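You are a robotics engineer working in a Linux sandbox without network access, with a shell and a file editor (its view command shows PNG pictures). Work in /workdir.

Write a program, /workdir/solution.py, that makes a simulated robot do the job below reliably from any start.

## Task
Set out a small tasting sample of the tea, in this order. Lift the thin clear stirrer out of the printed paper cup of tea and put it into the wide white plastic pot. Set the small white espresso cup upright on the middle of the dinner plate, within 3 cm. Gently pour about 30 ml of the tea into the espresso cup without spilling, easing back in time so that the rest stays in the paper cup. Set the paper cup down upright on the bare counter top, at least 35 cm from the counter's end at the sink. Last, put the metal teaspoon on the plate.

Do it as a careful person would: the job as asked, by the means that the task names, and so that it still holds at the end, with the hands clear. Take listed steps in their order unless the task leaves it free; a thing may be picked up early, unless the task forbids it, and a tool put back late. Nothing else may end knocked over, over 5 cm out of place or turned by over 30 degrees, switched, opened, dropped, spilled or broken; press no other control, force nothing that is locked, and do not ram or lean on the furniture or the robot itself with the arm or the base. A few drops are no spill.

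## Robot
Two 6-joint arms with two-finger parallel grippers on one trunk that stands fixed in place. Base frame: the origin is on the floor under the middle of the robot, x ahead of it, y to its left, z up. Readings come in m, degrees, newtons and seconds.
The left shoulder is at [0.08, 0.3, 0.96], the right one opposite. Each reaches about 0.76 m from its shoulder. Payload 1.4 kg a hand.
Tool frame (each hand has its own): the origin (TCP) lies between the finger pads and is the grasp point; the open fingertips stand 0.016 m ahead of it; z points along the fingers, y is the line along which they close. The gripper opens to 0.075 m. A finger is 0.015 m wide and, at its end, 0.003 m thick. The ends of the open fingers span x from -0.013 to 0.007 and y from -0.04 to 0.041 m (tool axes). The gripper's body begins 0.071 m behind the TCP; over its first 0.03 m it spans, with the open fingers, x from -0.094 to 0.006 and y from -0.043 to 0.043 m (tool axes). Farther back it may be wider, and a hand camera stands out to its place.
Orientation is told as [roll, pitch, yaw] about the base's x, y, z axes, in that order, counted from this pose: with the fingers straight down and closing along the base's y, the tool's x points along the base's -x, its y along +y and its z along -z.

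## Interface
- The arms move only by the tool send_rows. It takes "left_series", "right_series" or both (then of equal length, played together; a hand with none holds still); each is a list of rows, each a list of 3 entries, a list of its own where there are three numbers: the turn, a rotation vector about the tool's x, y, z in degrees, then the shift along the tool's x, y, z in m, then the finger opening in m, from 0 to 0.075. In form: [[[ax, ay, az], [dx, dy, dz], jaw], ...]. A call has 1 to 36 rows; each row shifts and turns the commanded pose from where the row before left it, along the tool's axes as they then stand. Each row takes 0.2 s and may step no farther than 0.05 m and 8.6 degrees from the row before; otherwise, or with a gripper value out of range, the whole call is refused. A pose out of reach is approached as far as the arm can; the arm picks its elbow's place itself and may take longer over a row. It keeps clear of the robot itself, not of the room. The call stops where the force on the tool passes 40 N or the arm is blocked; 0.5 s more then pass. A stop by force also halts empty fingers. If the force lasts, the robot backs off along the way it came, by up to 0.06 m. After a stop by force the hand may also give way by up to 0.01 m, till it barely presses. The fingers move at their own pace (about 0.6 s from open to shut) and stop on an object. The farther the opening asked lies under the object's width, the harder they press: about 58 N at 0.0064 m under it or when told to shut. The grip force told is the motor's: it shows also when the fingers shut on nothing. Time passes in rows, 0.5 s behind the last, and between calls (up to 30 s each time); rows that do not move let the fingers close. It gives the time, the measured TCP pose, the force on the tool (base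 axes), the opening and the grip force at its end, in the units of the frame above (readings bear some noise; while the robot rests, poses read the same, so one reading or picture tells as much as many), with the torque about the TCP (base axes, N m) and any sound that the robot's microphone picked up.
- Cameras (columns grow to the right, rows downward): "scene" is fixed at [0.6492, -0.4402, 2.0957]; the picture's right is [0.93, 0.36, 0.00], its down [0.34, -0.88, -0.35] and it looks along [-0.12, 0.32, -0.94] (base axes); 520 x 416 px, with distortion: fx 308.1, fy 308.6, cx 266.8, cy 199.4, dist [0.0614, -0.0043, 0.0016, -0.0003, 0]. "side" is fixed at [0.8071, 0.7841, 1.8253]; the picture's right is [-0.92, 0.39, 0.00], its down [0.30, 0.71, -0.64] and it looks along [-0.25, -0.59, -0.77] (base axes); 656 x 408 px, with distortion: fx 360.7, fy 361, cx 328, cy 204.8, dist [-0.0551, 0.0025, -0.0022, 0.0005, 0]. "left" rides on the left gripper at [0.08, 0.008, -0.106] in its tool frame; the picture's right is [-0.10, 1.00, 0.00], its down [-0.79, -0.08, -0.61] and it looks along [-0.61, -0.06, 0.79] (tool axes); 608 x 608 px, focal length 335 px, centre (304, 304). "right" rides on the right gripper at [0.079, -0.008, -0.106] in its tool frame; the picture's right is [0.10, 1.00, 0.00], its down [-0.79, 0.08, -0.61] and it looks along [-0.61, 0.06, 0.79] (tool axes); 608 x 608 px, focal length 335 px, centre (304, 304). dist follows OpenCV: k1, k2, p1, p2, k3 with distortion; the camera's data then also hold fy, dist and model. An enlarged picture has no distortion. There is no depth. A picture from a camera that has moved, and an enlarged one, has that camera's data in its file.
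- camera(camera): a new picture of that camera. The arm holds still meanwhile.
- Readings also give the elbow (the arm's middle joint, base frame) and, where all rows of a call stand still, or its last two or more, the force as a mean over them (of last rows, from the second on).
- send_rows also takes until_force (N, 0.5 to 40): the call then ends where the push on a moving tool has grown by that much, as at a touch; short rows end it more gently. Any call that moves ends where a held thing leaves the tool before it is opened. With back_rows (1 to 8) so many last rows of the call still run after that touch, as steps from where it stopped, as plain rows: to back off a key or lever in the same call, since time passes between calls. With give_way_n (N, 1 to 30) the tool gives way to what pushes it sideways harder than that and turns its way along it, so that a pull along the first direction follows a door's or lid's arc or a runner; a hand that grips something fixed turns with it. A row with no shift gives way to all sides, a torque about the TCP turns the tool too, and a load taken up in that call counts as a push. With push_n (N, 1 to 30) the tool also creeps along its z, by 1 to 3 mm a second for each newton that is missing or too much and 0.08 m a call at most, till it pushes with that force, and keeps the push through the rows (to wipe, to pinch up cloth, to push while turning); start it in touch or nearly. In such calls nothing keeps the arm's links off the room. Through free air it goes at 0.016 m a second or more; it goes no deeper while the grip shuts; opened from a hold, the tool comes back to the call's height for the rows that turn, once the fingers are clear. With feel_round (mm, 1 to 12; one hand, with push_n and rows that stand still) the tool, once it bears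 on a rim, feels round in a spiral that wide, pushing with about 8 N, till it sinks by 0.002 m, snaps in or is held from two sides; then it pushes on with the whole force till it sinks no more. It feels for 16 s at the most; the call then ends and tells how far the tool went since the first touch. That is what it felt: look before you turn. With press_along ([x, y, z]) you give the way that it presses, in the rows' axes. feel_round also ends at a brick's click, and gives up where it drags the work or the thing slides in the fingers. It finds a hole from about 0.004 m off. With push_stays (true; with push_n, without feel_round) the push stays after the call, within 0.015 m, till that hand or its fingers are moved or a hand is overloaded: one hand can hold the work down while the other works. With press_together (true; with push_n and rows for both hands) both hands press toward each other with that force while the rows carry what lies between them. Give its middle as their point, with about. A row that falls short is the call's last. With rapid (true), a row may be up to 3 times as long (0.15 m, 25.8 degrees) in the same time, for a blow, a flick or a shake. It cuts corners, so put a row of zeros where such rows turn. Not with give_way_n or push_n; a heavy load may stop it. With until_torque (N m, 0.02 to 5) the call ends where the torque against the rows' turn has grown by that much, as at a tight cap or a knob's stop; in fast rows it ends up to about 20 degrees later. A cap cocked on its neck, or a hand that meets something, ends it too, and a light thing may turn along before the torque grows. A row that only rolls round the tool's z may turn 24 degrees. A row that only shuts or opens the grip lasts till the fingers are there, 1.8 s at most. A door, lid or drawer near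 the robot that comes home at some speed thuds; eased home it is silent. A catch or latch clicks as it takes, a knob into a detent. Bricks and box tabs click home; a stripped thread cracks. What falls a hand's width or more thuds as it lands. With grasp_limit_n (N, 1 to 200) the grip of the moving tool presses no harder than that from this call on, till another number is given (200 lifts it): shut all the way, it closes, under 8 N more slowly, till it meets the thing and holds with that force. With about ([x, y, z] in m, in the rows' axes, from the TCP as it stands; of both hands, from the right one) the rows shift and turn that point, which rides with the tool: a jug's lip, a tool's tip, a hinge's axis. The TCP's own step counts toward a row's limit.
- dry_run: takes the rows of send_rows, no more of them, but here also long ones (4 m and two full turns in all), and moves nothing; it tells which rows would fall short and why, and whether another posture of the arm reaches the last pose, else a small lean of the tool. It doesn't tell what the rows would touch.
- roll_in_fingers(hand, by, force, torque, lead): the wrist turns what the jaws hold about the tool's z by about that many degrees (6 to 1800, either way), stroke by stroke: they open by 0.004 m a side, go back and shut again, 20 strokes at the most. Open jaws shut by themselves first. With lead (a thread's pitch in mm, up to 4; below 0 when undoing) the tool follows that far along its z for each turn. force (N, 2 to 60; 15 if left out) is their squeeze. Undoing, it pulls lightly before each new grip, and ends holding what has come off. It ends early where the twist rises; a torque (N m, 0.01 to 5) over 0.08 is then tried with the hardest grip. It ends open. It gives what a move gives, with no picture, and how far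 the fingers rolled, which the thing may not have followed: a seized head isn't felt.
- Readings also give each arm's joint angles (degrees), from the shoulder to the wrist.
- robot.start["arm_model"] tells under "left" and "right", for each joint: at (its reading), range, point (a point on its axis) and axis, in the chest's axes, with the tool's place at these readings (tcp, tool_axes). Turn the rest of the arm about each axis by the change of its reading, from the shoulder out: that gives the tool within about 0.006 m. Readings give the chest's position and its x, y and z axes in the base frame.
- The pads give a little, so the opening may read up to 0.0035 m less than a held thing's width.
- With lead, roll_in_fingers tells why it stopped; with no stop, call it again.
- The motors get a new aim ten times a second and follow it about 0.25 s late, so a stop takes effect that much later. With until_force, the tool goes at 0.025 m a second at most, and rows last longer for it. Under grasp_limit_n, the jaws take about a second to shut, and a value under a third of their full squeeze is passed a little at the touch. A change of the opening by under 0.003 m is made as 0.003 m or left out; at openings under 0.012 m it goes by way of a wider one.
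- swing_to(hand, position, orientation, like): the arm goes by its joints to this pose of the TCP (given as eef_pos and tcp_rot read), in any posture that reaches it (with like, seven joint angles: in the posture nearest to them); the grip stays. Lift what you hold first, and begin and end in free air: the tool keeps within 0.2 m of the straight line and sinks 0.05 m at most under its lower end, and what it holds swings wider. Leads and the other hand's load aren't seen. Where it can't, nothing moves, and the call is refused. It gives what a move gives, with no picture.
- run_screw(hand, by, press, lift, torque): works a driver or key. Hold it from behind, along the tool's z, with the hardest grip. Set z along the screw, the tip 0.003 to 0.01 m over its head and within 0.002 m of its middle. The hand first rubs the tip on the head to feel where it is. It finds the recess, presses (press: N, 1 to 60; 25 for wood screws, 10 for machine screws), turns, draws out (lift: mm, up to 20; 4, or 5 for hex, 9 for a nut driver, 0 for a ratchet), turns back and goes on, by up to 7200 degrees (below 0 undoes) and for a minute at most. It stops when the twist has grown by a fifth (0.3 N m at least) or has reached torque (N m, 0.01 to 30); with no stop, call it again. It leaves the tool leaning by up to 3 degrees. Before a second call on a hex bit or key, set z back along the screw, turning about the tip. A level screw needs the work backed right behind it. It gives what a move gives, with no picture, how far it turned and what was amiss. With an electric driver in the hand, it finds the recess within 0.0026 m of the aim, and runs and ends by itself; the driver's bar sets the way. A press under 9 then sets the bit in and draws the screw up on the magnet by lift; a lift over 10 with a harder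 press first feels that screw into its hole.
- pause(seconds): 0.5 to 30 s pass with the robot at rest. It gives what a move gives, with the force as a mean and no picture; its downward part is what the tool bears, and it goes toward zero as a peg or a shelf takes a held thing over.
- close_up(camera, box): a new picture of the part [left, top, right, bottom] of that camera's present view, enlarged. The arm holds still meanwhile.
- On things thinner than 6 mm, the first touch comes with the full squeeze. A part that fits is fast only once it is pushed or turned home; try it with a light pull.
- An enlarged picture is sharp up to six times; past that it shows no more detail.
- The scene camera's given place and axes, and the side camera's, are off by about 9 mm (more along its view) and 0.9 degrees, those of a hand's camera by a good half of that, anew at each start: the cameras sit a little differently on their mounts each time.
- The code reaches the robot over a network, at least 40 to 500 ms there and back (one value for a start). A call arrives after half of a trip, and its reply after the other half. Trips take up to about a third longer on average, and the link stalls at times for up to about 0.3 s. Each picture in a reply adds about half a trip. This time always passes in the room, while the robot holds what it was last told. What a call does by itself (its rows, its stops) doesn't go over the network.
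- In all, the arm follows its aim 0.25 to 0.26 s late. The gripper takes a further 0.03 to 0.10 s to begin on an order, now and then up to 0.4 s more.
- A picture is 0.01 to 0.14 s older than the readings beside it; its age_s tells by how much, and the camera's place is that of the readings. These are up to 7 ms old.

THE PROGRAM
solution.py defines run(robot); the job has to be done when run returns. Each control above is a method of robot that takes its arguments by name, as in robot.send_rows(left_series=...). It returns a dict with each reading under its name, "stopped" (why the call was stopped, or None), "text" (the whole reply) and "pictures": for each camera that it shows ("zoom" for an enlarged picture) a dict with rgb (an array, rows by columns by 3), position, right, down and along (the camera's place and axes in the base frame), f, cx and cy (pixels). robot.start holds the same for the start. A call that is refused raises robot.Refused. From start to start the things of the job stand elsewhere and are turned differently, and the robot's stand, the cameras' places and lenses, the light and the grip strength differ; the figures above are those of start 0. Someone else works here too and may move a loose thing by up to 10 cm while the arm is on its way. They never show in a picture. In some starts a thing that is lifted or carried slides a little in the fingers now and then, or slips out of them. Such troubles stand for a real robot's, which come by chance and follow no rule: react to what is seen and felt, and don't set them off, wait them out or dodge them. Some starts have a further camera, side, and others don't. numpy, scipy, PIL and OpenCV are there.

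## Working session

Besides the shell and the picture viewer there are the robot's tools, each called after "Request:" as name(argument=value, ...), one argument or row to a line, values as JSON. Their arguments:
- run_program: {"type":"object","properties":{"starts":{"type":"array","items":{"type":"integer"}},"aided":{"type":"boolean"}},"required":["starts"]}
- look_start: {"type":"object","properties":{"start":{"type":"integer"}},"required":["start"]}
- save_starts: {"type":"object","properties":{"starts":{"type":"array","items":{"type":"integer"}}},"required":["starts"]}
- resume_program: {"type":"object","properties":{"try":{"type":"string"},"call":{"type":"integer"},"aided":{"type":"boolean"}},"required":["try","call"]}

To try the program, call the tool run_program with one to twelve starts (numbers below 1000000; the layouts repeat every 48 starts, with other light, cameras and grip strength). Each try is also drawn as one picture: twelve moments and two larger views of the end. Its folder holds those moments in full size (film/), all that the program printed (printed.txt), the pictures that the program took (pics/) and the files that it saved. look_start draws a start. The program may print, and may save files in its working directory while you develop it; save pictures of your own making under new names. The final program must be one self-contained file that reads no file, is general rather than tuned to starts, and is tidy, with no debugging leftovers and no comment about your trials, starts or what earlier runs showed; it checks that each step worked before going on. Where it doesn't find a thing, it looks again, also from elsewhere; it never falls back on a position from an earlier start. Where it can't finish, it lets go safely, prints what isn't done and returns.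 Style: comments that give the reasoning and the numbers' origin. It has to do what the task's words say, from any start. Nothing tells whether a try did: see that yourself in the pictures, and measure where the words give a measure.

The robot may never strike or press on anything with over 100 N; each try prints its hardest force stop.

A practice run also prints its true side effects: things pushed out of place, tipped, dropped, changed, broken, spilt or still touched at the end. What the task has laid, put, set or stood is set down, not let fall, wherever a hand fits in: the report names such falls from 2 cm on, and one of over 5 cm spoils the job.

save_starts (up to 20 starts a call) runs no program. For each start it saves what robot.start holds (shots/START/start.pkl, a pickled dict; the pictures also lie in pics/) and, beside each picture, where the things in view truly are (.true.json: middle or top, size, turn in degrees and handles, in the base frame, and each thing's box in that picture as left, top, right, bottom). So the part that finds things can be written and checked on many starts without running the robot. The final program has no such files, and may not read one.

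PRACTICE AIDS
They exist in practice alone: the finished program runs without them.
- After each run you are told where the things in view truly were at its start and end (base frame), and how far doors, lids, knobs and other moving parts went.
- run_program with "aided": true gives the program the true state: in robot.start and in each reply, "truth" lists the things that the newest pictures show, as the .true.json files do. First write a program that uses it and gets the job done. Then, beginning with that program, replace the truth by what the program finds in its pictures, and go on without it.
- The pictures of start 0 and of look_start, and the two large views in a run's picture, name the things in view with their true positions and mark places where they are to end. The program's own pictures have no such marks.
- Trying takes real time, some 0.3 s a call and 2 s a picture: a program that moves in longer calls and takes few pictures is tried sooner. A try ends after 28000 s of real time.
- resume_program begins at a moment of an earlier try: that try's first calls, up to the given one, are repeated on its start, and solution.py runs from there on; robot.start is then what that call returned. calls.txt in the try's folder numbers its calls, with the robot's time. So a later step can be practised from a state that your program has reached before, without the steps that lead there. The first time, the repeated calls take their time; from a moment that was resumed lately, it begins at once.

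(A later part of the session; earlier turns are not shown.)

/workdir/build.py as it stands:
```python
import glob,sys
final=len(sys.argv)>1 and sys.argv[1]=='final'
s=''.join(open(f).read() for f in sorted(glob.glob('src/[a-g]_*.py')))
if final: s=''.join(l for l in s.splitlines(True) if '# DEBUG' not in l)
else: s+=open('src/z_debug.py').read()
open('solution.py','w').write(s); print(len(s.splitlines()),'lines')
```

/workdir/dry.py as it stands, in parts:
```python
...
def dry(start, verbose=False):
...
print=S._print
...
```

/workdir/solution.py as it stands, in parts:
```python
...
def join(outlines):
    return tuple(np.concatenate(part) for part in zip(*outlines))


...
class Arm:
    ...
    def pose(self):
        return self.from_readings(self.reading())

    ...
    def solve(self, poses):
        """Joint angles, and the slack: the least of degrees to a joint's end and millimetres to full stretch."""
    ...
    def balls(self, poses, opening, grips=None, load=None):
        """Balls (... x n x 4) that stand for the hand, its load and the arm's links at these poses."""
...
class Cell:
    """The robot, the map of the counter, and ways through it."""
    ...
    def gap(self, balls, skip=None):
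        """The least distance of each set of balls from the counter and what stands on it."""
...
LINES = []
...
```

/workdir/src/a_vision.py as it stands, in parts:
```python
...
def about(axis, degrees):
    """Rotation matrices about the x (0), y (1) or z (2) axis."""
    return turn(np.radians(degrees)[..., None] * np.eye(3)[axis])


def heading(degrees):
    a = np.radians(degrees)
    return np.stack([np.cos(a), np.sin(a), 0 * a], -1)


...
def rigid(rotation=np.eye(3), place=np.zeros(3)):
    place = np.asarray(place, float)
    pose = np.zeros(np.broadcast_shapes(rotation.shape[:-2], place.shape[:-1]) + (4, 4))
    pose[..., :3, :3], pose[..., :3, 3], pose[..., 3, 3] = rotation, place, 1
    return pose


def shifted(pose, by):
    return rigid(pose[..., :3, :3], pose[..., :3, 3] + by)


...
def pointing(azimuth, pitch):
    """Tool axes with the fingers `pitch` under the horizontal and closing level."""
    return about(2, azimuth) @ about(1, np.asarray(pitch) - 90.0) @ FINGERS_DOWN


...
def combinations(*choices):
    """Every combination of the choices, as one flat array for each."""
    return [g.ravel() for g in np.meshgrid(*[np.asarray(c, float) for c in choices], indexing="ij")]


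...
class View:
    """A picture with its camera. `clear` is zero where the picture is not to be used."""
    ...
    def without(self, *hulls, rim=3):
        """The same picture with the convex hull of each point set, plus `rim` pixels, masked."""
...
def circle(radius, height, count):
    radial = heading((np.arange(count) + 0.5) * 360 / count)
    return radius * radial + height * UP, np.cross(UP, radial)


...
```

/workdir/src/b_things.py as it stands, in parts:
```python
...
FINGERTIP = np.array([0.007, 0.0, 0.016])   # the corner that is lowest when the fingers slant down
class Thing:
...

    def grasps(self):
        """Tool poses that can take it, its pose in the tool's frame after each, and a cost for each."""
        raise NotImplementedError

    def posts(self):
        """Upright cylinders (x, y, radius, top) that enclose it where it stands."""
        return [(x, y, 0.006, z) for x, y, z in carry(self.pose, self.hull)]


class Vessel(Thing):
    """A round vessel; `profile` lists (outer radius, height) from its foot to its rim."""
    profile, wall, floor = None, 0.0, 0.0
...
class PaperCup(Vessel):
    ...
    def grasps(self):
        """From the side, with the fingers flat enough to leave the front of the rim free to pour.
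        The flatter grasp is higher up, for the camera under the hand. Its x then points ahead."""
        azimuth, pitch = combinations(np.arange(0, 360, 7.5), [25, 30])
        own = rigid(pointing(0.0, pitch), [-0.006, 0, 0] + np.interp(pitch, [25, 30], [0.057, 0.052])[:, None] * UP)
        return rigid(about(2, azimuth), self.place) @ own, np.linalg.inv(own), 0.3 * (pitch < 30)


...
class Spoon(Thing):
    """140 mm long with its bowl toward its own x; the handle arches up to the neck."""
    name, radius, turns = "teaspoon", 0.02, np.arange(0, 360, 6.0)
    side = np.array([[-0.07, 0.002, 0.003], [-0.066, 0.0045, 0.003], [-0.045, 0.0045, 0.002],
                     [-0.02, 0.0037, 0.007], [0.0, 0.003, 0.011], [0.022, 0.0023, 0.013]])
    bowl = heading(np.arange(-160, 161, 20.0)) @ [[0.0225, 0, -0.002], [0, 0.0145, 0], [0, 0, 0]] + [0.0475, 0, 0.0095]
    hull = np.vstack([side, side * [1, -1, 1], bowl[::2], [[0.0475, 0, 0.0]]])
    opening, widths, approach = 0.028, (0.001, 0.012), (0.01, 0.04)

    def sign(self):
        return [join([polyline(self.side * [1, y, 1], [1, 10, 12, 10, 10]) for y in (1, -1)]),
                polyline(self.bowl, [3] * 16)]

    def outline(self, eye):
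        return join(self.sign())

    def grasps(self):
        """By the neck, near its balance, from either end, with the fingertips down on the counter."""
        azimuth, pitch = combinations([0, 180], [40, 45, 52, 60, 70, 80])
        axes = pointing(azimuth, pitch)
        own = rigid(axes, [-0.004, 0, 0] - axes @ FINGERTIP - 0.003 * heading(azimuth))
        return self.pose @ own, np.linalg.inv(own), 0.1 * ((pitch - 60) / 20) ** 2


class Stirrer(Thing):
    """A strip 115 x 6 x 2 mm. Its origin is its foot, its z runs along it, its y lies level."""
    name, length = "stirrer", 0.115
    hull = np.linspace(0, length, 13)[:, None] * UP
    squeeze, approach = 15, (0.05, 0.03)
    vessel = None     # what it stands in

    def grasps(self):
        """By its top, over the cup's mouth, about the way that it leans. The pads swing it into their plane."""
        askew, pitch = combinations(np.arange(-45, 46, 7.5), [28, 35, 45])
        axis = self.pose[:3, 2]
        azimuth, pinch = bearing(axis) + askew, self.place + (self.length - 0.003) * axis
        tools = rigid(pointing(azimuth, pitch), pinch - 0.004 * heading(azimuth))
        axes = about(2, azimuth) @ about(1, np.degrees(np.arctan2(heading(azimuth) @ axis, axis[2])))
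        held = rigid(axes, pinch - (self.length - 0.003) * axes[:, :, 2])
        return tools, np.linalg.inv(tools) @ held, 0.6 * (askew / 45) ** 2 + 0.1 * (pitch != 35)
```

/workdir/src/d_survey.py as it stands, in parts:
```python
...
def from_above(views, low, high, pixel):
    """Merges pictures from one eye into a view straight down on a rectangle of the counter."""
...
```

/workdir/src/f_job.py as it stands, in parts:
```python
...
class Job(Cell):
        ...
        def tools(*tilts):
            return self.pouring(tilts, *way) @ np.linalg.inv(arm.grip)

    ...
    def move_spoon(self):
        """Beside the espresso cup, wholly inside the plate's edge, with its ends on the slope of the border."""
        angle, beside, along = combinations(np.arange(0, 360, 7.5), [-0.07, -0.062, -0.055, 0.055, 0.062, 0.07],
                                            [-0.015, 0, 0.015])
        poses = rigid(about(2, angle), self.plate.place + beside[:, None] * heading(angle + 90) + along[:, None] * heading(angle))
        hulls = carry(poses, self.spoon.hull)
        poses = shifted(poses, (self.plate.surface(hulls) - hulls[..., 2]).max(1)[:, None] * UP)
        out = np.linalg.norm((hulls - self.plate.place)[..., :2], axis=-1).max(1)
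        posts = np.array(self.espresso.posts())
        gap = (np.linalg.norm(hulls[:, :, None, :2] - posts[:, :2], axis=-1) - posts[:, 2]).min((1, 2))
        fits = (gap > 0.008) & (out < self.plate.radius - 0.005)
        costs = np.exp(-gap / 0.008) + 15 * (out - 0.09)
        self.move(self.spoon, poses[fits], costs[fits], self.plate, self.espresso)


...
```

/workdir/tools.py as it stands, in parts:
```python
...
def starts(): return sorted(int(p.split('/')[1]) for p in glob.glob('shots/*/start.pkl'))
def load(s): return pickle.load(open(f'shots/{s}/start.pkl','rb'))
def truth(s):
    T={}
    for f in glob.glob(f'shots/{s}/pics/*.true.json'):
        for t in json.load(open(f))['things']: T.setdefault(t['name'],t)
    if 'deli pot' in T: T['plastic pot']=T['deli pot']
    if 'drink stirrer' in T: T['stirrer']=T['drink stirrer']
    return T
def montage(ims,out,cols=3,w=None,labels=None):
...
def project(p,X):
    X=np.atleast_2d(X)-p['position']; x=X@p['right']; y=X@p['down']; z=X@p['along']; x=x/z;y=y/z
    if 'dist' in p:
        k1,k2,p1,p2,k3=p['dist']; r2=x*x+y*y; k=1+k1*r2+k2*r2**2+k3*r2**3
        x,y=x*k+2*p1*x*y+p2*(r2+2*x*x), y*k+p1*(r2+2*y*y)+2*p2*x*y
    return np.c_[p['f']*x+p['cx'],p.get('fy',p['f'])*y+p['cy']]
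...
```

```bash
cd /workdir && export OMP_NUM_THREADS=1 OPENBLAS_NUM_THREADS=1; A=$(python -c "import tools;print(*[s for s in tools.starts() if s<48][::2])"); B=$(python -c "import tools;print(*[s for s in tools.starts() if s<48][1::2])"); (timeout 560 python dry.py $A > dryA.txt 2>&1 &  timeout 560 python dry.py $B > dryB.txt 2>&1; wait); cat dryA.txt dryB.txt | python -c "
import sys,re
t=sys.stdin.read()
t=t.replace('\n     ',' ; ').replace('plan ','').replace(' pitch','').replace('.0 ',' ').replace('espresso cup','esp').replace('paper cup','cup').replace('right','R').replace('left','L').replace('teaspoon','sp').replace('stirrer','st')
print(re.sub(' +',' ',t))"
```

```text
0 ok | sim 149 s, 59 calls, cpu 8 s ; st R 0.87 az -38 28 ; esp R 0.48 az -25 32 ; cup R 0.91 az -22 30 ; pour [75. 57.26 64.8 90. 65. 0.83] ; sp R 0.78 az -30 45.0
3 ok | sim 153 s, 60 calls, cpu 7 s ; st R 0.75 az -38 35 ; esp R 0.23 az 3 37 ; cup R 0.75 az -22 30 ; pour [ 75. 57.26 64.8 285. -60. 0.67] ; sp R 0.73 az 2 45.0
5 ok | sim 153 s, 60 calls, cpu 11 s ; st R 0.71 az -38 35 ; esp R 0.19 az 11 37 ; cup R 0.66 az -15 30 ; pour [ 75. 57.26 64.8 292.5 -55. 0.57] ; sp R 0.61 az -67 45.0
7 ok | sim 150 s, 60 calls, cpu 12 s ; st R 0.67 az -38 28 ; esp R 0.09 az 11 43 ; cup R 0.62 az -15 30 ; pour [ 75. 57.26 64.8 307.5 -55. 0.52] ; sp R 0.61 az 7 52.0
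9 five attempts to put the sp on the plate have failed | sim 123 s, 48 calls, cpu 16 s ; st R 0.76 az -38 35 ; esp R 0.1 az 15 43 ; cup R 0.61 az -15 30 ; pour [ 75. 57.26 64.8 307.5 -55. 0.52] ; While trying to put the sp on the plate: neither arm can reach the sp and take it on. ; While trying to put the sp on the plate: neither arm can reach the sp and take it on. ; While trying to put the sp on the plate: neither arm can reach the sp and take it on. ; While trying to put the sp on the plate: neither arm can reach the sp and take it on. ; While trying to put the sp on the plate: neither arm can reach the sp and take it on.
11 ok | sim 150 s, 60 calls, cpu 11 s ; st R 0.76 az -38 35 ; esp R 0.21 az 4 43 ; cup R 0.62 az -15 30 ; pour [75. 57.26 64.8 82.5 55. 0.52] ; sp R 0.47 az -33 52.0
13 ok | sim 153 s, 60 calls, cpu 8 s ; st R 0.57 az -38 28 ; esp R 0.33 az 24 37 ; cup R 0.74 az -22 30 ; pour [75. 57.26 64.8 97.5 60. 0.64] ; sp R 1.86 az -118 45.0
15 ok | sim 148 s, 60 calls, cpu 10 s ; st R 0.61 az -38 28 ; esp R 0.24 az 39 43 ; cup R 0.6 az -22 30 ; pour [75. 57.26 64.8 67.5 55. 0.52] ; sp R 0.92 az -112 52.0
17 ok | sim 147 s, 60 calls, cpu 10 s ; st R 0.6 az -38 28 ; esp R 0.08 az 1 43 ; cup R 0.6 az -22 30 ; pour [75. 57.26 64.8 75. 55. 0.52] ; sp R 0.52 az -57 52.0
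19 ok | sim 189 s, 72 calls, cpu 3 s ; st R 1.55 az -0 28 ; esp L 0.68 az 14 32 ; cup L 1.25 az -30 30 ; pour [ 75. 57.26 64.8 270. -70. 1.19] ; sp R inf az 49 45 ; sp L 1.08 az -0 40.0
21 ok | sim 151 s, 60 calls, cpu 3 s ; st R 0.77 az -38 28 ; esp R 0.78 az 53 32 ; cup R 1.42 az -15 30 ; pour [75. 57.26 64.8 97.5 70. 1.32] ; sp R 1.15 az -28 40.0
23 ok | sim 154 s, 60 calls, cpu 3 s ; st R 0.74 az -38 28 ; esp R 1.53 az -21 28 ; cup R 1.72 az -15 25 ; pour [75. 57.26 64.8 97.5 70. 1.14] ; sp R 1.24 az -8 40.0
25 ok | sim 153 s, 60 calls, cpu 4 s ; st R 0.74 az -38 35 ; esp R 0.58 az -3 32 ; cup R 1.48 az -15 30 ; pour [75. 57.26 64.8 97.5 70. 1.38] ; sp R 1.02 az -20 40.0
27 ok | sim 153 s, 60 calls, cpu 6 s ; st R 0.73 az -38 28 ; esp R 0.49 az 40 37 ; cup R 0.7 az -22 30 ; pour [75. 57.26 64.8 90. 60. 0.62] ; sp R 0.64 az -36 45.0
29 ok | sim 154 s, 60 calls, cpu 6 s ; st R 0.73 az -38 28 ; esp R 0.31 az 6 32 ; cup R 0.95 az -15 30 ; pour [75. 57.26 64.8 97.5 65. 0.86] ; sp R 1.14 az 21 45.0
31 ok | sim 156 s, 60 calls, cpu 9 s ; st R 0.77 az -38 28 ; esp R 0.71 az 58 43 ; cup R 0.67 az -15 30 ; pour [75. 57.26 64.8 97.5 60. 0.57] ; sp R 1.66 az 62 52.0
33 ok | sim 151 s, 60 calls, cpu 8 s ; st R 0.72 az -38 35 ; esp R 0.46 az -3 37 ; cup R 0.83 az -15 30 ; pour [ 75. 57.26 64.8 285. -60. 0.74] ; sp R 0.84 az -76 45.0
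35 ok | sim 150 s, 60 calls, cpu 13 s ; st R 0.81 az -38 35 ; esp R 0.18 az 22 37 ; cup R 0.66 az -30 30 ; pour [ 75. 57.26 64.8 285. -60. 0.58] ; sp R 0.63 az -61 45.0
37 ok | sim 147 s, 60 calls, cpu 14 s ; st R 0.59 az -38 28 ; esp R 0.19 az -50 43 ; cup R 0.59 az -30 30 ; pour [75. 57.26 64.8 75. 55. 0.53] ; sp R 0.67 az -83 45.0
39 ok | sim 151 s, 60 calls, cpu 11 s ; st R 0.57 az -38 28 ; esp R 0.13 az 1 37 ; cup R 0.66 az -22 30 ; pour [75. 57.26 64.8 90. 60. 0.58] ; sp R 1.32 az -125 45.0
41 five attempts to put the sp on the plate have failed | sim 124 s, 48 calls, cpu 5 s ; st R 0.87 az -38 28 ; esp R 1.38 az 15 28 ; cup R 2.08 az -22 25 ; pour [ 75. 57.26 64.8 277.5 -75. 1.53] ; While trying to put the sp on the plate: neither arm can reach the sp and take it on. ; While trying to put the sp on the plate: neither arm can reach the sp and take it on. ; While trying to put the sp on the plate: neither arm can reach the sp and take it on. ; While trying to put the sp on the plate: neither arm can reach the sp and take it on. ; While trying to put the sp on the plate: neither arm can reach the sp and take it on.
43 five attempts to put the sp on the plate have failed | sim 127 s, 48 calls, cpu 14 s ; st R 0.69 az -38 28 ; esp R 0.48 az 59 37 ; cup R 0.69 az -15 30 ; pour [75. 57.26 64.8 97.5 60. 0.59] ; While trying to put the sp on the plate: neither arm can reach the sp and take it on. ; While trying to put the sp on the plate: neither arm can reach the sp and take it on. ; While trying to put the sp on the plate: neither arm can reach the sp and take it on. ; While trying to put the sp on the plate: neither arm can reach the sp and take it on. ; While trying to put the sp on the plate: neither arm can reach the sp and take it on.
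45 ok | sim 150 s, 60 calls, cpu 9 s ; st R 0.72 az -38 28 ; esp R 0.4 az 33 43 ; cup R 0.62 az -22 30 ; pour [75. 57.26 64.8 82.5 55. 0.54] ; sp R 0.57 az -19 45.0
1 ok | sim 151 s, 60 calls, cpu 10 s ; st R 0.74 az -38 35 ; esp R 0.5 az 46 43 ; cup R 0.64 az -22 30 ; pour [ 75. 57.26 64.8 285. -55. 0.56] ; sp R 0.56 az -28 45.0
4 five attempts to put the sp on the plate have failed | sim 132 s, 49 calls, cpu 2 s ; st R 1.75 az 7 28 ; esp L 1.67 az -60 28 ; cup L 2.31 az -38 25 ; pour [75. 57.26 64.8 75. 75. 1.44] ; While trying to put the sp on the plate: neither arm can reach the sp and take it on. ; While trying to put the sp on the plate: neither arm can reach the sp and take it on. ; While trying to put the sp on the plate: neither arm can reach the sp and take it on. ; While trying to put the sp on the plate: neither arm can reach the sp and take it on. ; While trying to put the sp on the plate: neither arm can reach the sp and take it on.
6 ok | sim 180 s, 71 calls, cpu 10 s ; st R 0.85 az -38 35 ; esp R 0.23 az -22 37 ; cup R 0.73 az -22 30 ; pour [75. 57.26 64.8 90. 60. 0.65] ; sp R inf az -127 80 ; sp R 0.63 az 30 45.0
8 five attempts to put the sp on the plate have failed | sim 123 s, 48 calls, cpu 10 s ; st R 0.86 az -38 28 ; esp R 0.36 az 13 32 ; cup R 0.92 az -15 30 ; pour [75. 57.26 64.8 90. 65. 0.83] ; While trying to put the sp on the plate: neither arm can reach the sp and take it on. ; While trying to put the sp on the plate: neither arm can reach the sp and take it on. ; While trying to put the sp on the plate: neither arm can reach the sp and take it on. ; While trying to put the sp on the plate: neither arm can reach the sp and take it on. ; While trying to put the sp on the plate: neither arm can reach the sp and take it on.
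10 ok | sim 152 s, 60 calls, cpu 5 s ; st R 0.77 az -38 28 ; esp R 0.35 az -0 37 ; cup R 0.79 az -22 30 ; pour [75. 57.26 64.8 90. 60. 0.72] ; sp R 0.68 az -30 45.0
12 ok | sim 150 s, 60 calls, cpu 9 s ; st R 0.78 az -38 28 ; esp R 0.37 az -24 43 ; cup R 0.63 az -15 30 ; pour [75. 57.26 64.8 90. 55. 0.53] ; sp R 0.71 az -75 52.0
14 ok | sim 151 s, 60 calls, cpu 6 s ; st R 0.6 az -38 28 ; esp R 0.33 az -15 37 ; cup R 0.86 az -22 30 ; pour [75. 57.26 64.8 90. 65. 0.79] ; sp R 1.3 az 44 45.0
16 ok | sim 149 s, 59 calls, cpu 5 s ; st R 1.21 az -38 28 ; esp R 0.71 az -79 37 ; cup R 0.73 az -30 30 ; pour [75. 57.26 64.8 82.5 60. 0.66] ; sp R 1.01 az -97 45.0
18 ok | sim 154 s, 60 calls, cpu 10 s ; st R 0.75 az -38 28 ; esp R 0.49 az 55 43 ; cup R 0.62 az -15 30 ; pour [75. 57.26 64.8 75. 55. 0.52] ; sp R 0.66 az -77 52.0
20 ok | sim 151 s, 60 calls, cpu 5 s ; st R 0.78 az -38 35 ; esp R 0.32 az 43 37 ; cup R 0.93 az -15 30 ; pour [75. 57.26 64.8 97.5 65. 0.83] ; sp R 0.86 az -3 45.0
22 ok | sim 150 s, 60 calls, cpu 7 s ; st R 0.7 az -38 28 ; esp R 0.24 az 6 37 ; cup R 0.7 az -22 30 ; pour [ 75. 57.26 64.8 277.5 -60. 0.62] ; sp R 0.7 az -6 45.0
24 ok | sim 150 s, 60 calls, cpu 8 s ; st R 0.64 az -38 28 ; esp R 0.17 az 8 43 ; cup R 0.61 az -22 30 ; pour [75. 57.26 64.8 75. 55. 0.53] ; sp R 0.96 az 25 45.0
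26 ok | sim 147 s, 60 calls, cpu 7 s ; st R 0.74 az -38 28 ; esp R 0.63 az -62 43 ; cup R 0.6 az -15 30 ; pour [ 75. 57.26 64.8 292.5 -55. 0.52] ; sp R 0.78 az -81 52.0
28 five attempts to put the sp on the plate have failed | sim 184 s, 71 calls, cpu 13 s ; st R 1.38 az -8 28 ; esp L inf az -45 43 ; esp L inf az -27 37 ; esp L 1.6 az 12 28 ; cup L 2.05 az -30 25 ; pour [ 75. 57.26 64.8 270. -75. 1.53] ; While trying to put the sp on the plate: neither arm can reach the sp and take it on. ; While trying to put the sp on the plate: neither arm can reach the sp and take it on. ; While trying to put the sp on the plate: neither arm can reach the sp and take it on. ; While trying to put the sp on the plate: neither arm can reach the sp and take it on. ; While trying to put the sp on the plate: neither arm can reach the sp and take it on.
30 ok | sim 150 s, 60 calls, cpu 11 s ; st R 0.78 az -38 28 ; esp R 0.23 az 3 43 ; cup R 0.62 az -15 30 ; pour [75. 57.26 64.8 82.5 55. 0.52] ; sp R 0.48 az -44 52.0
32 no clear way for the R arm | sim 2 s, 1 calls, cpu 0 s ; 
34 ok | sim 151 s, 60 calls, cpu 7 s ; st R 0.6 az -38 28 ; esp R 0.5 az 16 32 ; cup R 1.19 az -22 30 ; pour [ 75. 57.26 64.8 277.5 -65. 1.11] ; sp R 1.08 az -8 40.0
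36 ok | sim 154 s, 60 calls, cpu 5 s ; st R 0.67 az -38 28 ; esp R 1.22 az 8 28 ; cup R 1.92 az -15 25 ; pour [75. 57.26 64.8 97.5 70. 1.35] ; sp R 1.57 az -1 40.0
38 ok | sim 158 s, 60 calls, cpu 4 s ; st R 0.73 az -38 35 ; esp R 1.3 az 56 28 ; cup R 1.82 az -8 25 ; pour [ 75. 57.26 64.8 105. 70. 1.24] ; sp R 1.69 az -75 40.0
40 ok | sim 148 s, 60 calls, cpu 12 s ; st R 0.85 az -38 28 ; esp R 0.38 az -25 43 ; cup R 0.62 az -22 30 ; pour [ 75. 57.26 64.8 285. -55. 0.54] ; sp R 1 az 31 45.0
42 five attempts to put the sp on the plate have failed | sim 125 s, 48 calls, cpu 12 s ; st R 0.87 az -38 35 ; esp R 0.46 az -25 37 ; cup R 0.72 az -22 30 ; pour [75. 57.26 64.8 90. 60. 0.65] ; While trying to put the sp on the plate: neither arm can reach the sp and take it on. ; While trying to put the sp on the plate: neither arm can reach the sp and take it on. ; While trying to put the sp on the plate: neither arm can reach the sp and take it on. ; While trying to put the sp on the plate: neither arm can reach the sp and take it on. ; While trying to put the sp on the plate: neither arm can reach the sp and take it on.
44 ok | sim 148 s, 60 calls, cpu 12 s ; st R 0.74 az -38 28 ; esp R 0.19 az -21 43 ; cup R 0.62 az -15 30 ; pour [ 75. 57.26 64.8 292.5 -55. 0.52] ; sp R 0.61 az -67 45.0
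47 ok | sim 149 s, 60 calls, cpu 13 s ; st R 0.83 az -38 28 ; esp R 0.21 az 1 43 ; cup R 0.62 az -22 30 ; pour [75. 57.26 64.8 75. 55. 0.54] ; sp R 0.59 az -65 45.0
```

```bash
cd /workdir && cat > t.py <<'EOF'
import tools, numpy as np, cv2
ims=[]
for s in [9,41,43,4,8,28,42,32]:
    T=tools.truth(s); st=tools.load(s); p=st['pictures']['scene']
    print(s,{k:(T[k]['centre'][:2],T[k]['yaw']) for k in ('teaspoon','paper cup','espresso cup','dinner plate','plastic pot')}, st['left_eef_pos'],st['right_eef_pos'])
    import solution as S
    v=S.View(p); c=S.from_above([v],(0.05,-.85),(0.9,.45),.002)
    im=c.rgb[:,:,::-1].astype(np.uint8).copy()
    for y in (-.3,.3):
        u=c.project(np.array([.06,y,.85])); cv2.circle(im,(int(u[0]),int(u[1])),5,(0,0,255),-1)
    ims.append(im)
tools.montage(ims,'pics/m.jpg',cols=3,labels=[9,41,43,4,8,28,42,32])
EOF
rm -f pics/m.jpg; python t.py
```

```text
9 {'teaspoon': ([0.55, -0.566], -118.0), 'paper cup': ([0.55, -0.448], -90.0), 'espresso cup': ([0.403, -0.206], -171.0), 'dinner plate': ([0.63, -0.185], -67.0), 'plastic pot': ([0.735, -0.478], 175.0)} [0.3984, 0.3013, 0.8857] [0.2223, -0.6135, 0.8816]
41 {'teaspoon': ([0.459, -0.591], 92.0), 'paper cup': ([0.55, -0.498], -90.0), 'espresso cup': ([0.473, -0.336], -159.0), 'dinner plate': ([0.771, -0.26], 104.0), 'plastic pot': ([0.659, -0.545], -72.0)} [0.3977, 0.3001, 0.8859] [0.1979, -0.6226, 0.8821]
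43 {'teaspoon': ([0.496, -0.533], -121.0), 'paper cup': ([0.55, -0.398], -90.0), 'espresso cup': ([0.336, -0.163], 95.0), 'dinner plate': ([0.678, -0.148], -29.0), 'plastic pot': ([0.685, -0.509], 123.0)} [0.3986, 0.3006, 0.8854] [0.2352, -0.6094, 0.8851]
4 {'teaspoon': ([0.441, -0.24], 59.0), 'paper cup': ([0.65, -0.098], -90.0), 'espresso cup': ([0.469, 0.066], 108.0), 'dinner plate': ([0.769, 0.191], 104.0), 'plastic pot': ([0.785, -0.22], 73.0)} [0.3991, 0.3009, 0.8855] [0.3969, -0.2977, 0.8842]
8 {'teaspoon': ([0.558, -0.588], -110.0), 'paper cup': ([0.55, -0.448], -90.0), 'espresso cup': ([0.419, -0.243], -161.0), 'dinner plate': ([0.721, -0.241], 6.0), 'plastic pot': ([0.677, -0.49], -97.0)} [0.3967, 0.3004, 0.8851] [0.2136, -0.6149, 0.886]
28 {'teaspoon': ([0.573, -0.177], -94.0), 'paper cup': ([0.6, -0.048], -90.0), 'espresso cup': ([0.417, 0.09], -69.0), 'dinner plate': ([0.775, 0.215], 90.0), 'plastic pot': ([0.719, -0.143], -163.0)} [0.3999, 0.303, 0.8857] [0.3066, -0.3015, 0.8843]
42 {'teaspoon': ([0.567, -0.612], 35.0), 'paper cup': ([0.55, -0.498], -90.0), 'espresso cup': ([0.364, -0.272], -55.0), 'dinner plate': ([0.702, -0.225], 95.0), 'plastic pot': ([0.713, -0.569], -172.0)} [0.3978, 0.2974, 0.8846] [0.1998, -0.6215, 0.8825]
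32 {'teaspoon': ([0.425, -0.201], -180.0), 'paper cup': ([0.55, -0.098], -90.0), 'espresso cup': ([0.448, 0.127], -103.0), 'dinner plate': ([0.755, 0.166], 25.0), 'plastic pot': ([0.732, -0.218], 6.0)} [0.3973, 0.3007, 0.8866] [0.3991, -0.2978, 0.8859]
```

View /workdir/pics/m.jpg

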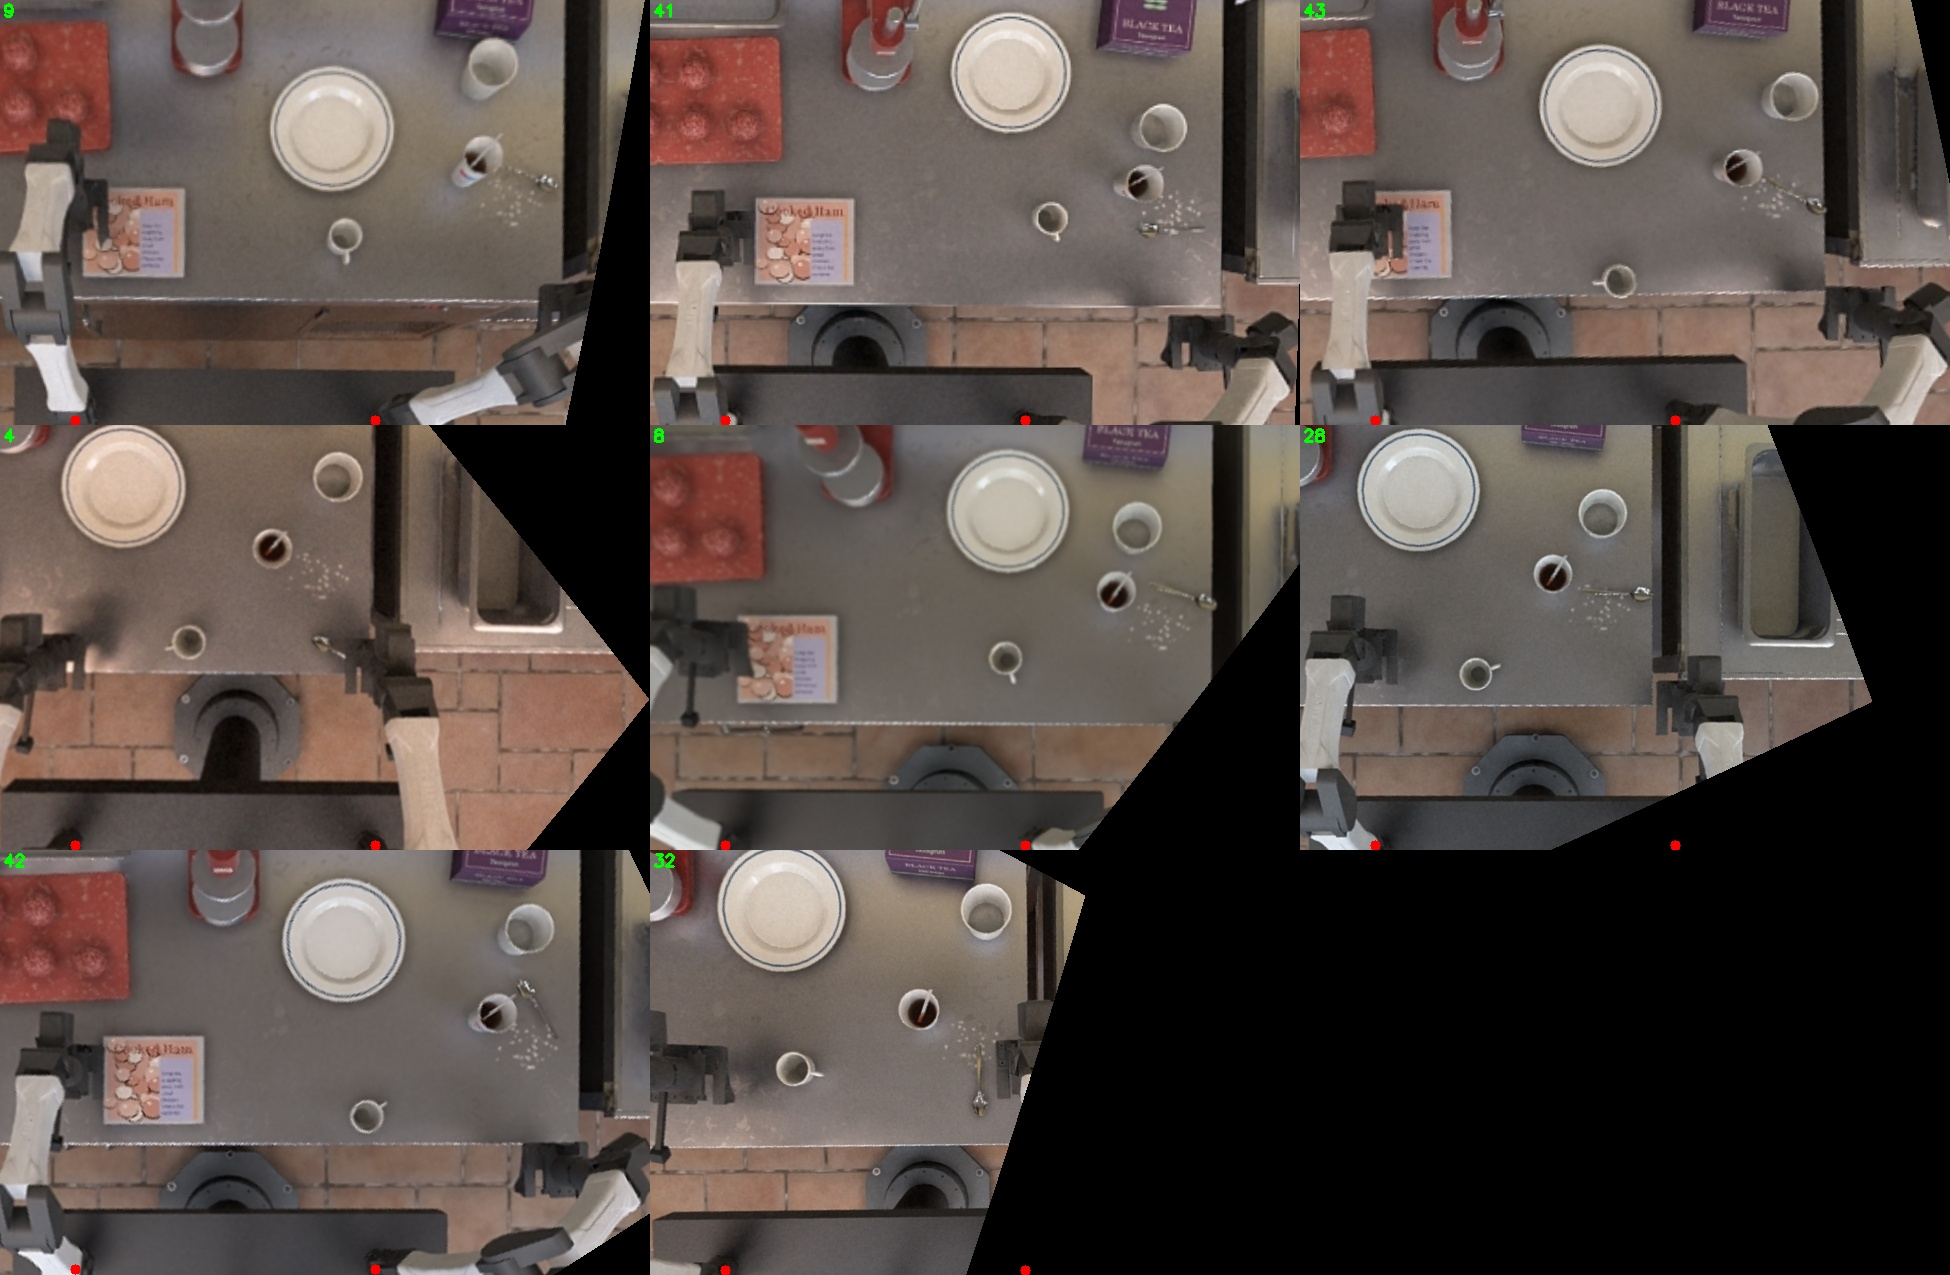

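```bash
cd /workdir && python - <<'EOF'
import re
s=open('src/b_things.py').read()
old=s[s.index('    def grasps(self):\n        """By the neck'):s.index('class Stirrer')]
new='''    def grasps(self):
        """Near its balance, from either end, with the fingertips down on the counter. Fingers that
        come askew turn it into line as they shut, so its grip is the same as without."""
        end, along, askew, pitch = combinations([0, 180], [-0.004, -0.02], [-30, -15, 0, 15, 30], [40, 45, 52, 60, 70, 80])
        pinch, axes = along[:, None] * [1, 0, 0], pointing(end, pitch)
        own = rigid(axes, -axes @ FINGERTIP - 0.003 * heading(end))
        return (self.pose @ rigid(about(2, askew), pinch) @ own, np.linalg.inv(shifted(own, pinch)),
                0.1 * ((pitch - 60) / 20) ** 2 + 0.6 * (askew / 30) ** 2 + 0.3 * (along < -0.01))


'''
s=s.replace(old,new).replace("opening, widths, approach = 0.028, (0.001, 0.012), (0.01, 0.04)","opening, widths, approach = 0.034, (0.001, 0.012), (0.01, 0.04)")
open('src/b_things.py','w').write(s)
s=open('src/f_job.py').read()
s=s.replace("[-0.015, 0, 0.015])","[-0.028, -0.014, 0, 0.014, 0.028])")
open('src/f_job.py','w').write(s)
EOF
python build.py; export OMP_NUM_THREADS=1 OPENBLAS_NUM_THREADS=1
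cat > fmt.py <<'EOF'
import sys,re
t=sys.stdin.read()
t=t.replace('\n     ',' ; ').replace('plan ','').replace(' pitch','').replace('.0 ',' ').replace('espresso cup','esp').replace('paper cup','cup').replace('right','R').replace('left','L').replace('teaspoon','sp').replace('stirrer','st')
t=re.sub(r'(; While[^;\n]*)(\s*\1)+',r'\1 (rep)',t)
t=re.sub(r'75\.\s+57\.26\s+64\.8','',t)
print(re.sub(' +',' ',t))
EOF
(python dry.py 9 41 43 4 > dryA.txt 2>&1 & python dry.py 8 28 42 6 13 > dryB.txt 2>&1; wait); cat dryA.txt dryB.txt | python fmt.py
```

```text
1665 lines
9 ok | sim 151 s, 60 calls, cpu 10 s ; st R 0.76 az -38 35 ; esp R 0.1 az 15 43 ; cup R 0.61 az -15 30 ; pour [ 307.5 -55. 0.52] ; sp R 1.69 az -88 45.0
41 ok | sim 181 s, 71 calls, cpu 5 s ; st R 0.87 az -38 28 ; esp R 1.38 az 15 28 ; cup R 2.08 az -22 25 ; pour [ 277.5 -75. 1.53] ; sp R inf az -88 70 ; sp R 2.43 az 90 40.0
43 ok | sim 156 s, 60 calls, cpu 7 s ; st R 0.69 az -38 28 ; esp R 0.48 az 59 37 ; cup R 0.69 az -15 30 ; pour [ 97.5 60. 0.59] ; sp R 1.6 az 29 45.0
4 ok | sim 190 s, 72 calls, cpu 3 s ; st R 1.75 az 7 28 ; esp L 1.67 az -60 28 ; cup L 2.31 az -38 25 ; pour [ 75. 75. 1.44] ; sp R inf az 59 60 ; sp L 1.68 az -15 40.0
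8 ok | sim 150 s, 60 calls, cpu 5 s ; st R 0.86 az -38 28 ; esp R 0.36 az 13 32 ; cup R 0.92 az -15 30 ; pour [ 90. 65. 0.83] ; sp R 1.69 az -80 45.0
28 five attempts to put the sp on the plate have failed | sim 184 s, 71 calls, cpu 19 s ; st R 1.38 az -8 28 ; esp L inf az -45 43 ; esp L inf az -27 37 ; esp L 1.6 az 12 28 ; cup L 2.05 az -30 25 ; pour [ 270. -75. 1.53] ; sp R inf az 71 60 ; While trying to put the sp on the plate: no clear way for the R arm. ; sp R inf az 71 60 ; While trying to put the sp on the plate: no clear way for the R arm. ; sp R inf az 71 60 ; While trying to put the sp on the plate: no clear way for the R arm. ; sp R inf az 71 60 ; While trying to put the sp on the plate: no clear way for the R arm. ; sp R inf az 71 60 ; While trying to put the sp on the plate: no clear way for the R arm.
42 ok | sim 153 s, 60 calls, cpu 5 s ; st R 0.87 az -38 35 ; esp R 0.46 az -25 37 ; cup R 0.72 az -22 30 ; pour [ 90. 60. 0.65] ; sp R 1.38 az 20 40.0
6 ok | sim 151 s, 60 calls, cpu 6 s ; st R 0.85 az -38 35 ; esp R 0.23 az -22 37 ; cup R 0.73 az -22 30 ; pour [ 90. 60. 0.65] ; sp R 1.52 az 38 45.0
13 ok | sim 152 s, 60 calls, cpu 6 s ; st R 0.57 az -38 28 ; esp R 0.33 az 24 37 ; cup R 0.74 az -22 30 ; pour [ 97.5 60. 0.64] ; sp R 1.43 az -103 45.0
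```

```bash
cd /workdir && export OMP_NUM_THREADS=1; cat > t.py <<'EOF'
import dry, solution as S
from solution import *
print=S._print
tr=S.Cell.travel
def travel(self,arm,goal):
    try: tr(self,arm,goal)
    except Trouble:
        print('FAIL',arm.side,arm.pose[:3,3],goal[:3,3],arm.solve(arm.pose),arm.solve(goal),self.gap(arm.balls(goal,arm.jaw,arm.grip)),self.end,self.front); raise SystemExit
S.Cell.travel=travel
try: dry.dry(28)
except SystemExit: print('\n'.join(S.LINES[-45:]))
EOF
python t.py | cut -c1-150
```

```text
FAIL right [ 0.17285 -0.61021  1.08   ] [ 0.55539302 -0.22495448  0.93735641] (array([-7.00037396e+01,  3.00598993e+00,  7.91732615e+01,  7.28207486e+
        8.99984196e+01, -3.38921503e-03]), np.float64(15.179251358485743)) (array([  3.87413881,  48.13476967,  46.6438624 ,  72.57257834,
        62.56897404, -64.02694676]), np.float64(15.427421662417629)) 0.061240663133052195 -0.26999999999997715 0.35000000000001386
34 t=83.4 l 6 [0.5764 0.0818 0.93  ] [-0.0, -53.0, -27.0] F [0.2, -0.3, 0.2] w 0.0 0.1 
35 t=88.4 l 21 [0.6562 0.4188 0.93  ] [0.0, -53.0, 18.0] F [0.2, -0.3, 0.2] w 0.0 0.1 
36 t=90.8 l 8 [0.6562 0.4188 0.89  ] [0.0, -53.0, 18.0] F [0.2, -0.3, 0.2] w 0.0 0.1 
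37 t=91.8 l 1 [0.6562 0.4188 0.89  ] [0.0, -53.0, 18.0] F [0.2, -0.3, 0.2] w 0.075 0.1 
38 t=94.0 l 7 [0.6134 0.4049 0.925 ] [-0.0, -53.0, 18.0] F [0.2, -0.3, 0.2] w 0.075 0.1 
39 t=95.8 l 5 [0.6039 0.4018 1.    ] [0.0, -53.0, 18.0] F [0.2, -0.3, 0.2] w 0.075 0.1 
40 t=99.6 l 15 [0.1729 0.61   1.08  ] [-0.0, -25.0, 70.0] F [0.2, -0.3, 0.2] w 0.075 0.1 
  plan espresso cup left 1.6 az 12.0 pitch 28.0
41 t=103.4 l 15 [0.573  0.4015 0.993 ] [-0.0, -62.0, 12.0] F [0.2, -0.3, 0.2] w 0.075 0.1 
42 t=105.6 l 7 [0.6121 0.4098 0.933 ] [0.0, -62.0, 12.0] F [0.2, -0.3, 0.2] w 0.075 0.1 
43 t=107.8 l 7 [0.6561 0.4192 0.898 ] [0.0, -62.0, 12.0] F [0.2, -0.3, 0.2] w 0.075 0.1 
44 t=108.8 l 1 [0.6561 0.4192 0.898 ] [0.0, -62.0, 12.0] F [0.2, -0.3, 0.2] w 0.0 0.1 
45 t=110.8 l 6 [0.6562 0.4192 0.938 ] [0.0, -62.0, 12.0] F [0.2, -0.3, 0.2] w 0.0 0.1 
46 t=113.8 l 11 [0.6895 0.2228 0.953 ] [0.0, -62.0, -6.0] F [0.2, -0.3, 0.2] w 0.0 0.1 
47 t=115.8 l 6 [0.7591 0.2154 0.943 ] [-0.0, -62.0, -6.0] F [0.2, -0.3, 0.2] w 0.0 0.1 
48 t=118.2 l 8 [0.7591 0.2154 0.903 ] [0.0, -62.0, -6.0] F [0.2, -0.3, 0.2] w 0.0 0.1 
49 t=119.2 l 1 [0.7591 0.2154 0.903 ] [-0.0, -62.0, -6.0] F [0.2, -0.3, 0.2] w 0.075 0.1 
50 t=121.4 l 7 [0.7144 0.2202 0.938 ] [-0.0, -62.0, -6.0] F [0.2, -0.3, 0.2] w 0.075 0.1 
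51 t=123.2 l 5 [0.7044 0.2212 1.    ] [-0.0, -62.0, -6.0] F [0.2, -0.3, 0.2] w 0.075 0.1 
52 t=128.2 l 21 [0.1729 0.61   1.08  ] [0.0, -25.0, 70.0] F [0.2, -0.3, 0.2] w 0.075 0.1 
  plan paper cup left 2.05 az -30.0 pitch 25.0
53 t=133.6 l 23 [0.5039 0.0075 0.977 ] [-0.0, -65.0, -30.0] F [0.2, -0.3, 0.2] w 0.075 0.1 
54 t=135.8 l 7 [ 0.5385 -0.0125  0.917 ] [0.0, -65.0, -30.0] F [0.2, -0.3, 0.2] w 0.075 0.1 
55 t=138.2 l 8 [ 0.5948 -0.045   0.907 ] [0.0, -65.0, -30.0] F [0.2, -0.3, 0.2] w 0.075 0.1 
56 t=139.2 l 1 [ 0.5948 -0.045   0.907 ] [-0.0, -65.0, -30.0] F [0.2, -0.3, 0.2] w 0.056 0.1 
57 t=141.2 l 6 [ 0.5949 -0.045   0.947 ] [-0.0, -65.0, -30.0] F [0.2, -0.3, 0.2] w 0.056 0.1 
  pour [ 75.    57.26  64.8  270.   -75.     1.53]
58 t=146.6 l 23 [0.7573 0.3054 0.947 ] [0.0, -65.0, -15.0] F [0.2, -0.3, 0.2] w 0.056 0.1 
59 t=151.4 l 20 [0.7573 0.2664 0.9445] [58.758, -29.691, -61.971] F [0.2, -0.3, 0.2] w 0.056 0.1 
60 t=156.0 l 19 [0.7572 0.2648 0.9462] [62.819, -22.568, -63.764] F [0.2, -0.3, 0.2] w 0.056 0.1 
  tilt [58.26 58.26 70.89]
61 t=159.4 l 13 [0.7572 0.2634 0.9474] [65.16, -18.03, -64.577] F [0.2, -0.3, 0.2] w 0.056 0.1 
  tilt [63.3  63.3  50.68]
62 t=161.4 l 6 [0.7572 0.2629 0.9478] [65.833, -16.674, -64.777] F [0.2, -0.3, 0.2] w 0.056 0.1 
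  tilt [64.8  64.8  44.99]
64 t=164.4 l 11 [0.7573 0.2667 0.944 ] [57.09, -32.329, -61.111] F [0.2, -0.3, 0.2] w 0.056 0.1 
65 t=168.4 l 16 [0.7573 0.3054 0.947 ] [-0.001, -65.0, -14.998] F [0.2, -0.3, 0.2] w 0.056 0.1 
66 t=170.8 l 8 [0.7064 0.4191 0.957 ] [-0.002, -65.0, -4.996] F [0.2, -0.3, 0.2] w 0.056 0.1 
67 t=172.8 l 6 [0.6542 0.4386 0.947 ] [-0.001, -65.0, 13.145] F [0.2, -0.3, 0.2] w 0.056 0.1 
68 t=175.2 l 8 [0.6542 0.4386 0.907 ] [-0.001, -65.0, 13.145] F [0.2, -0.3, 0.2] w 0.056 0.1 
69 t=176.2 l 1 [0.6542 0.4386 0.907 ] [-0.001, -65.0, 13.145] F [0.2, -0.3, 0.2] w 0.075 0.1 
70 t=178.6 l 8 [0.5909 0.4238 0.917 ] [-0.002, -65.0, 13.147] F [0.2, -0.3, 0.2] w 0.075 0.1 
71 t=180.4 l 5 [0.5812 0.4216 1.    ] [-0.003, -65.0, 13.149] F [0.2, -0.3, 0.2] w 0.075 0.1 
72 t=184.2 l 15 [0.1729 0.61   1.08  ] [-0.0, -25.0, 70.001] F [0.2, -0.3, 0.2] w 0.075 0.1 
  plan teaspoon right inf az 71.0 pitch 60.0
```

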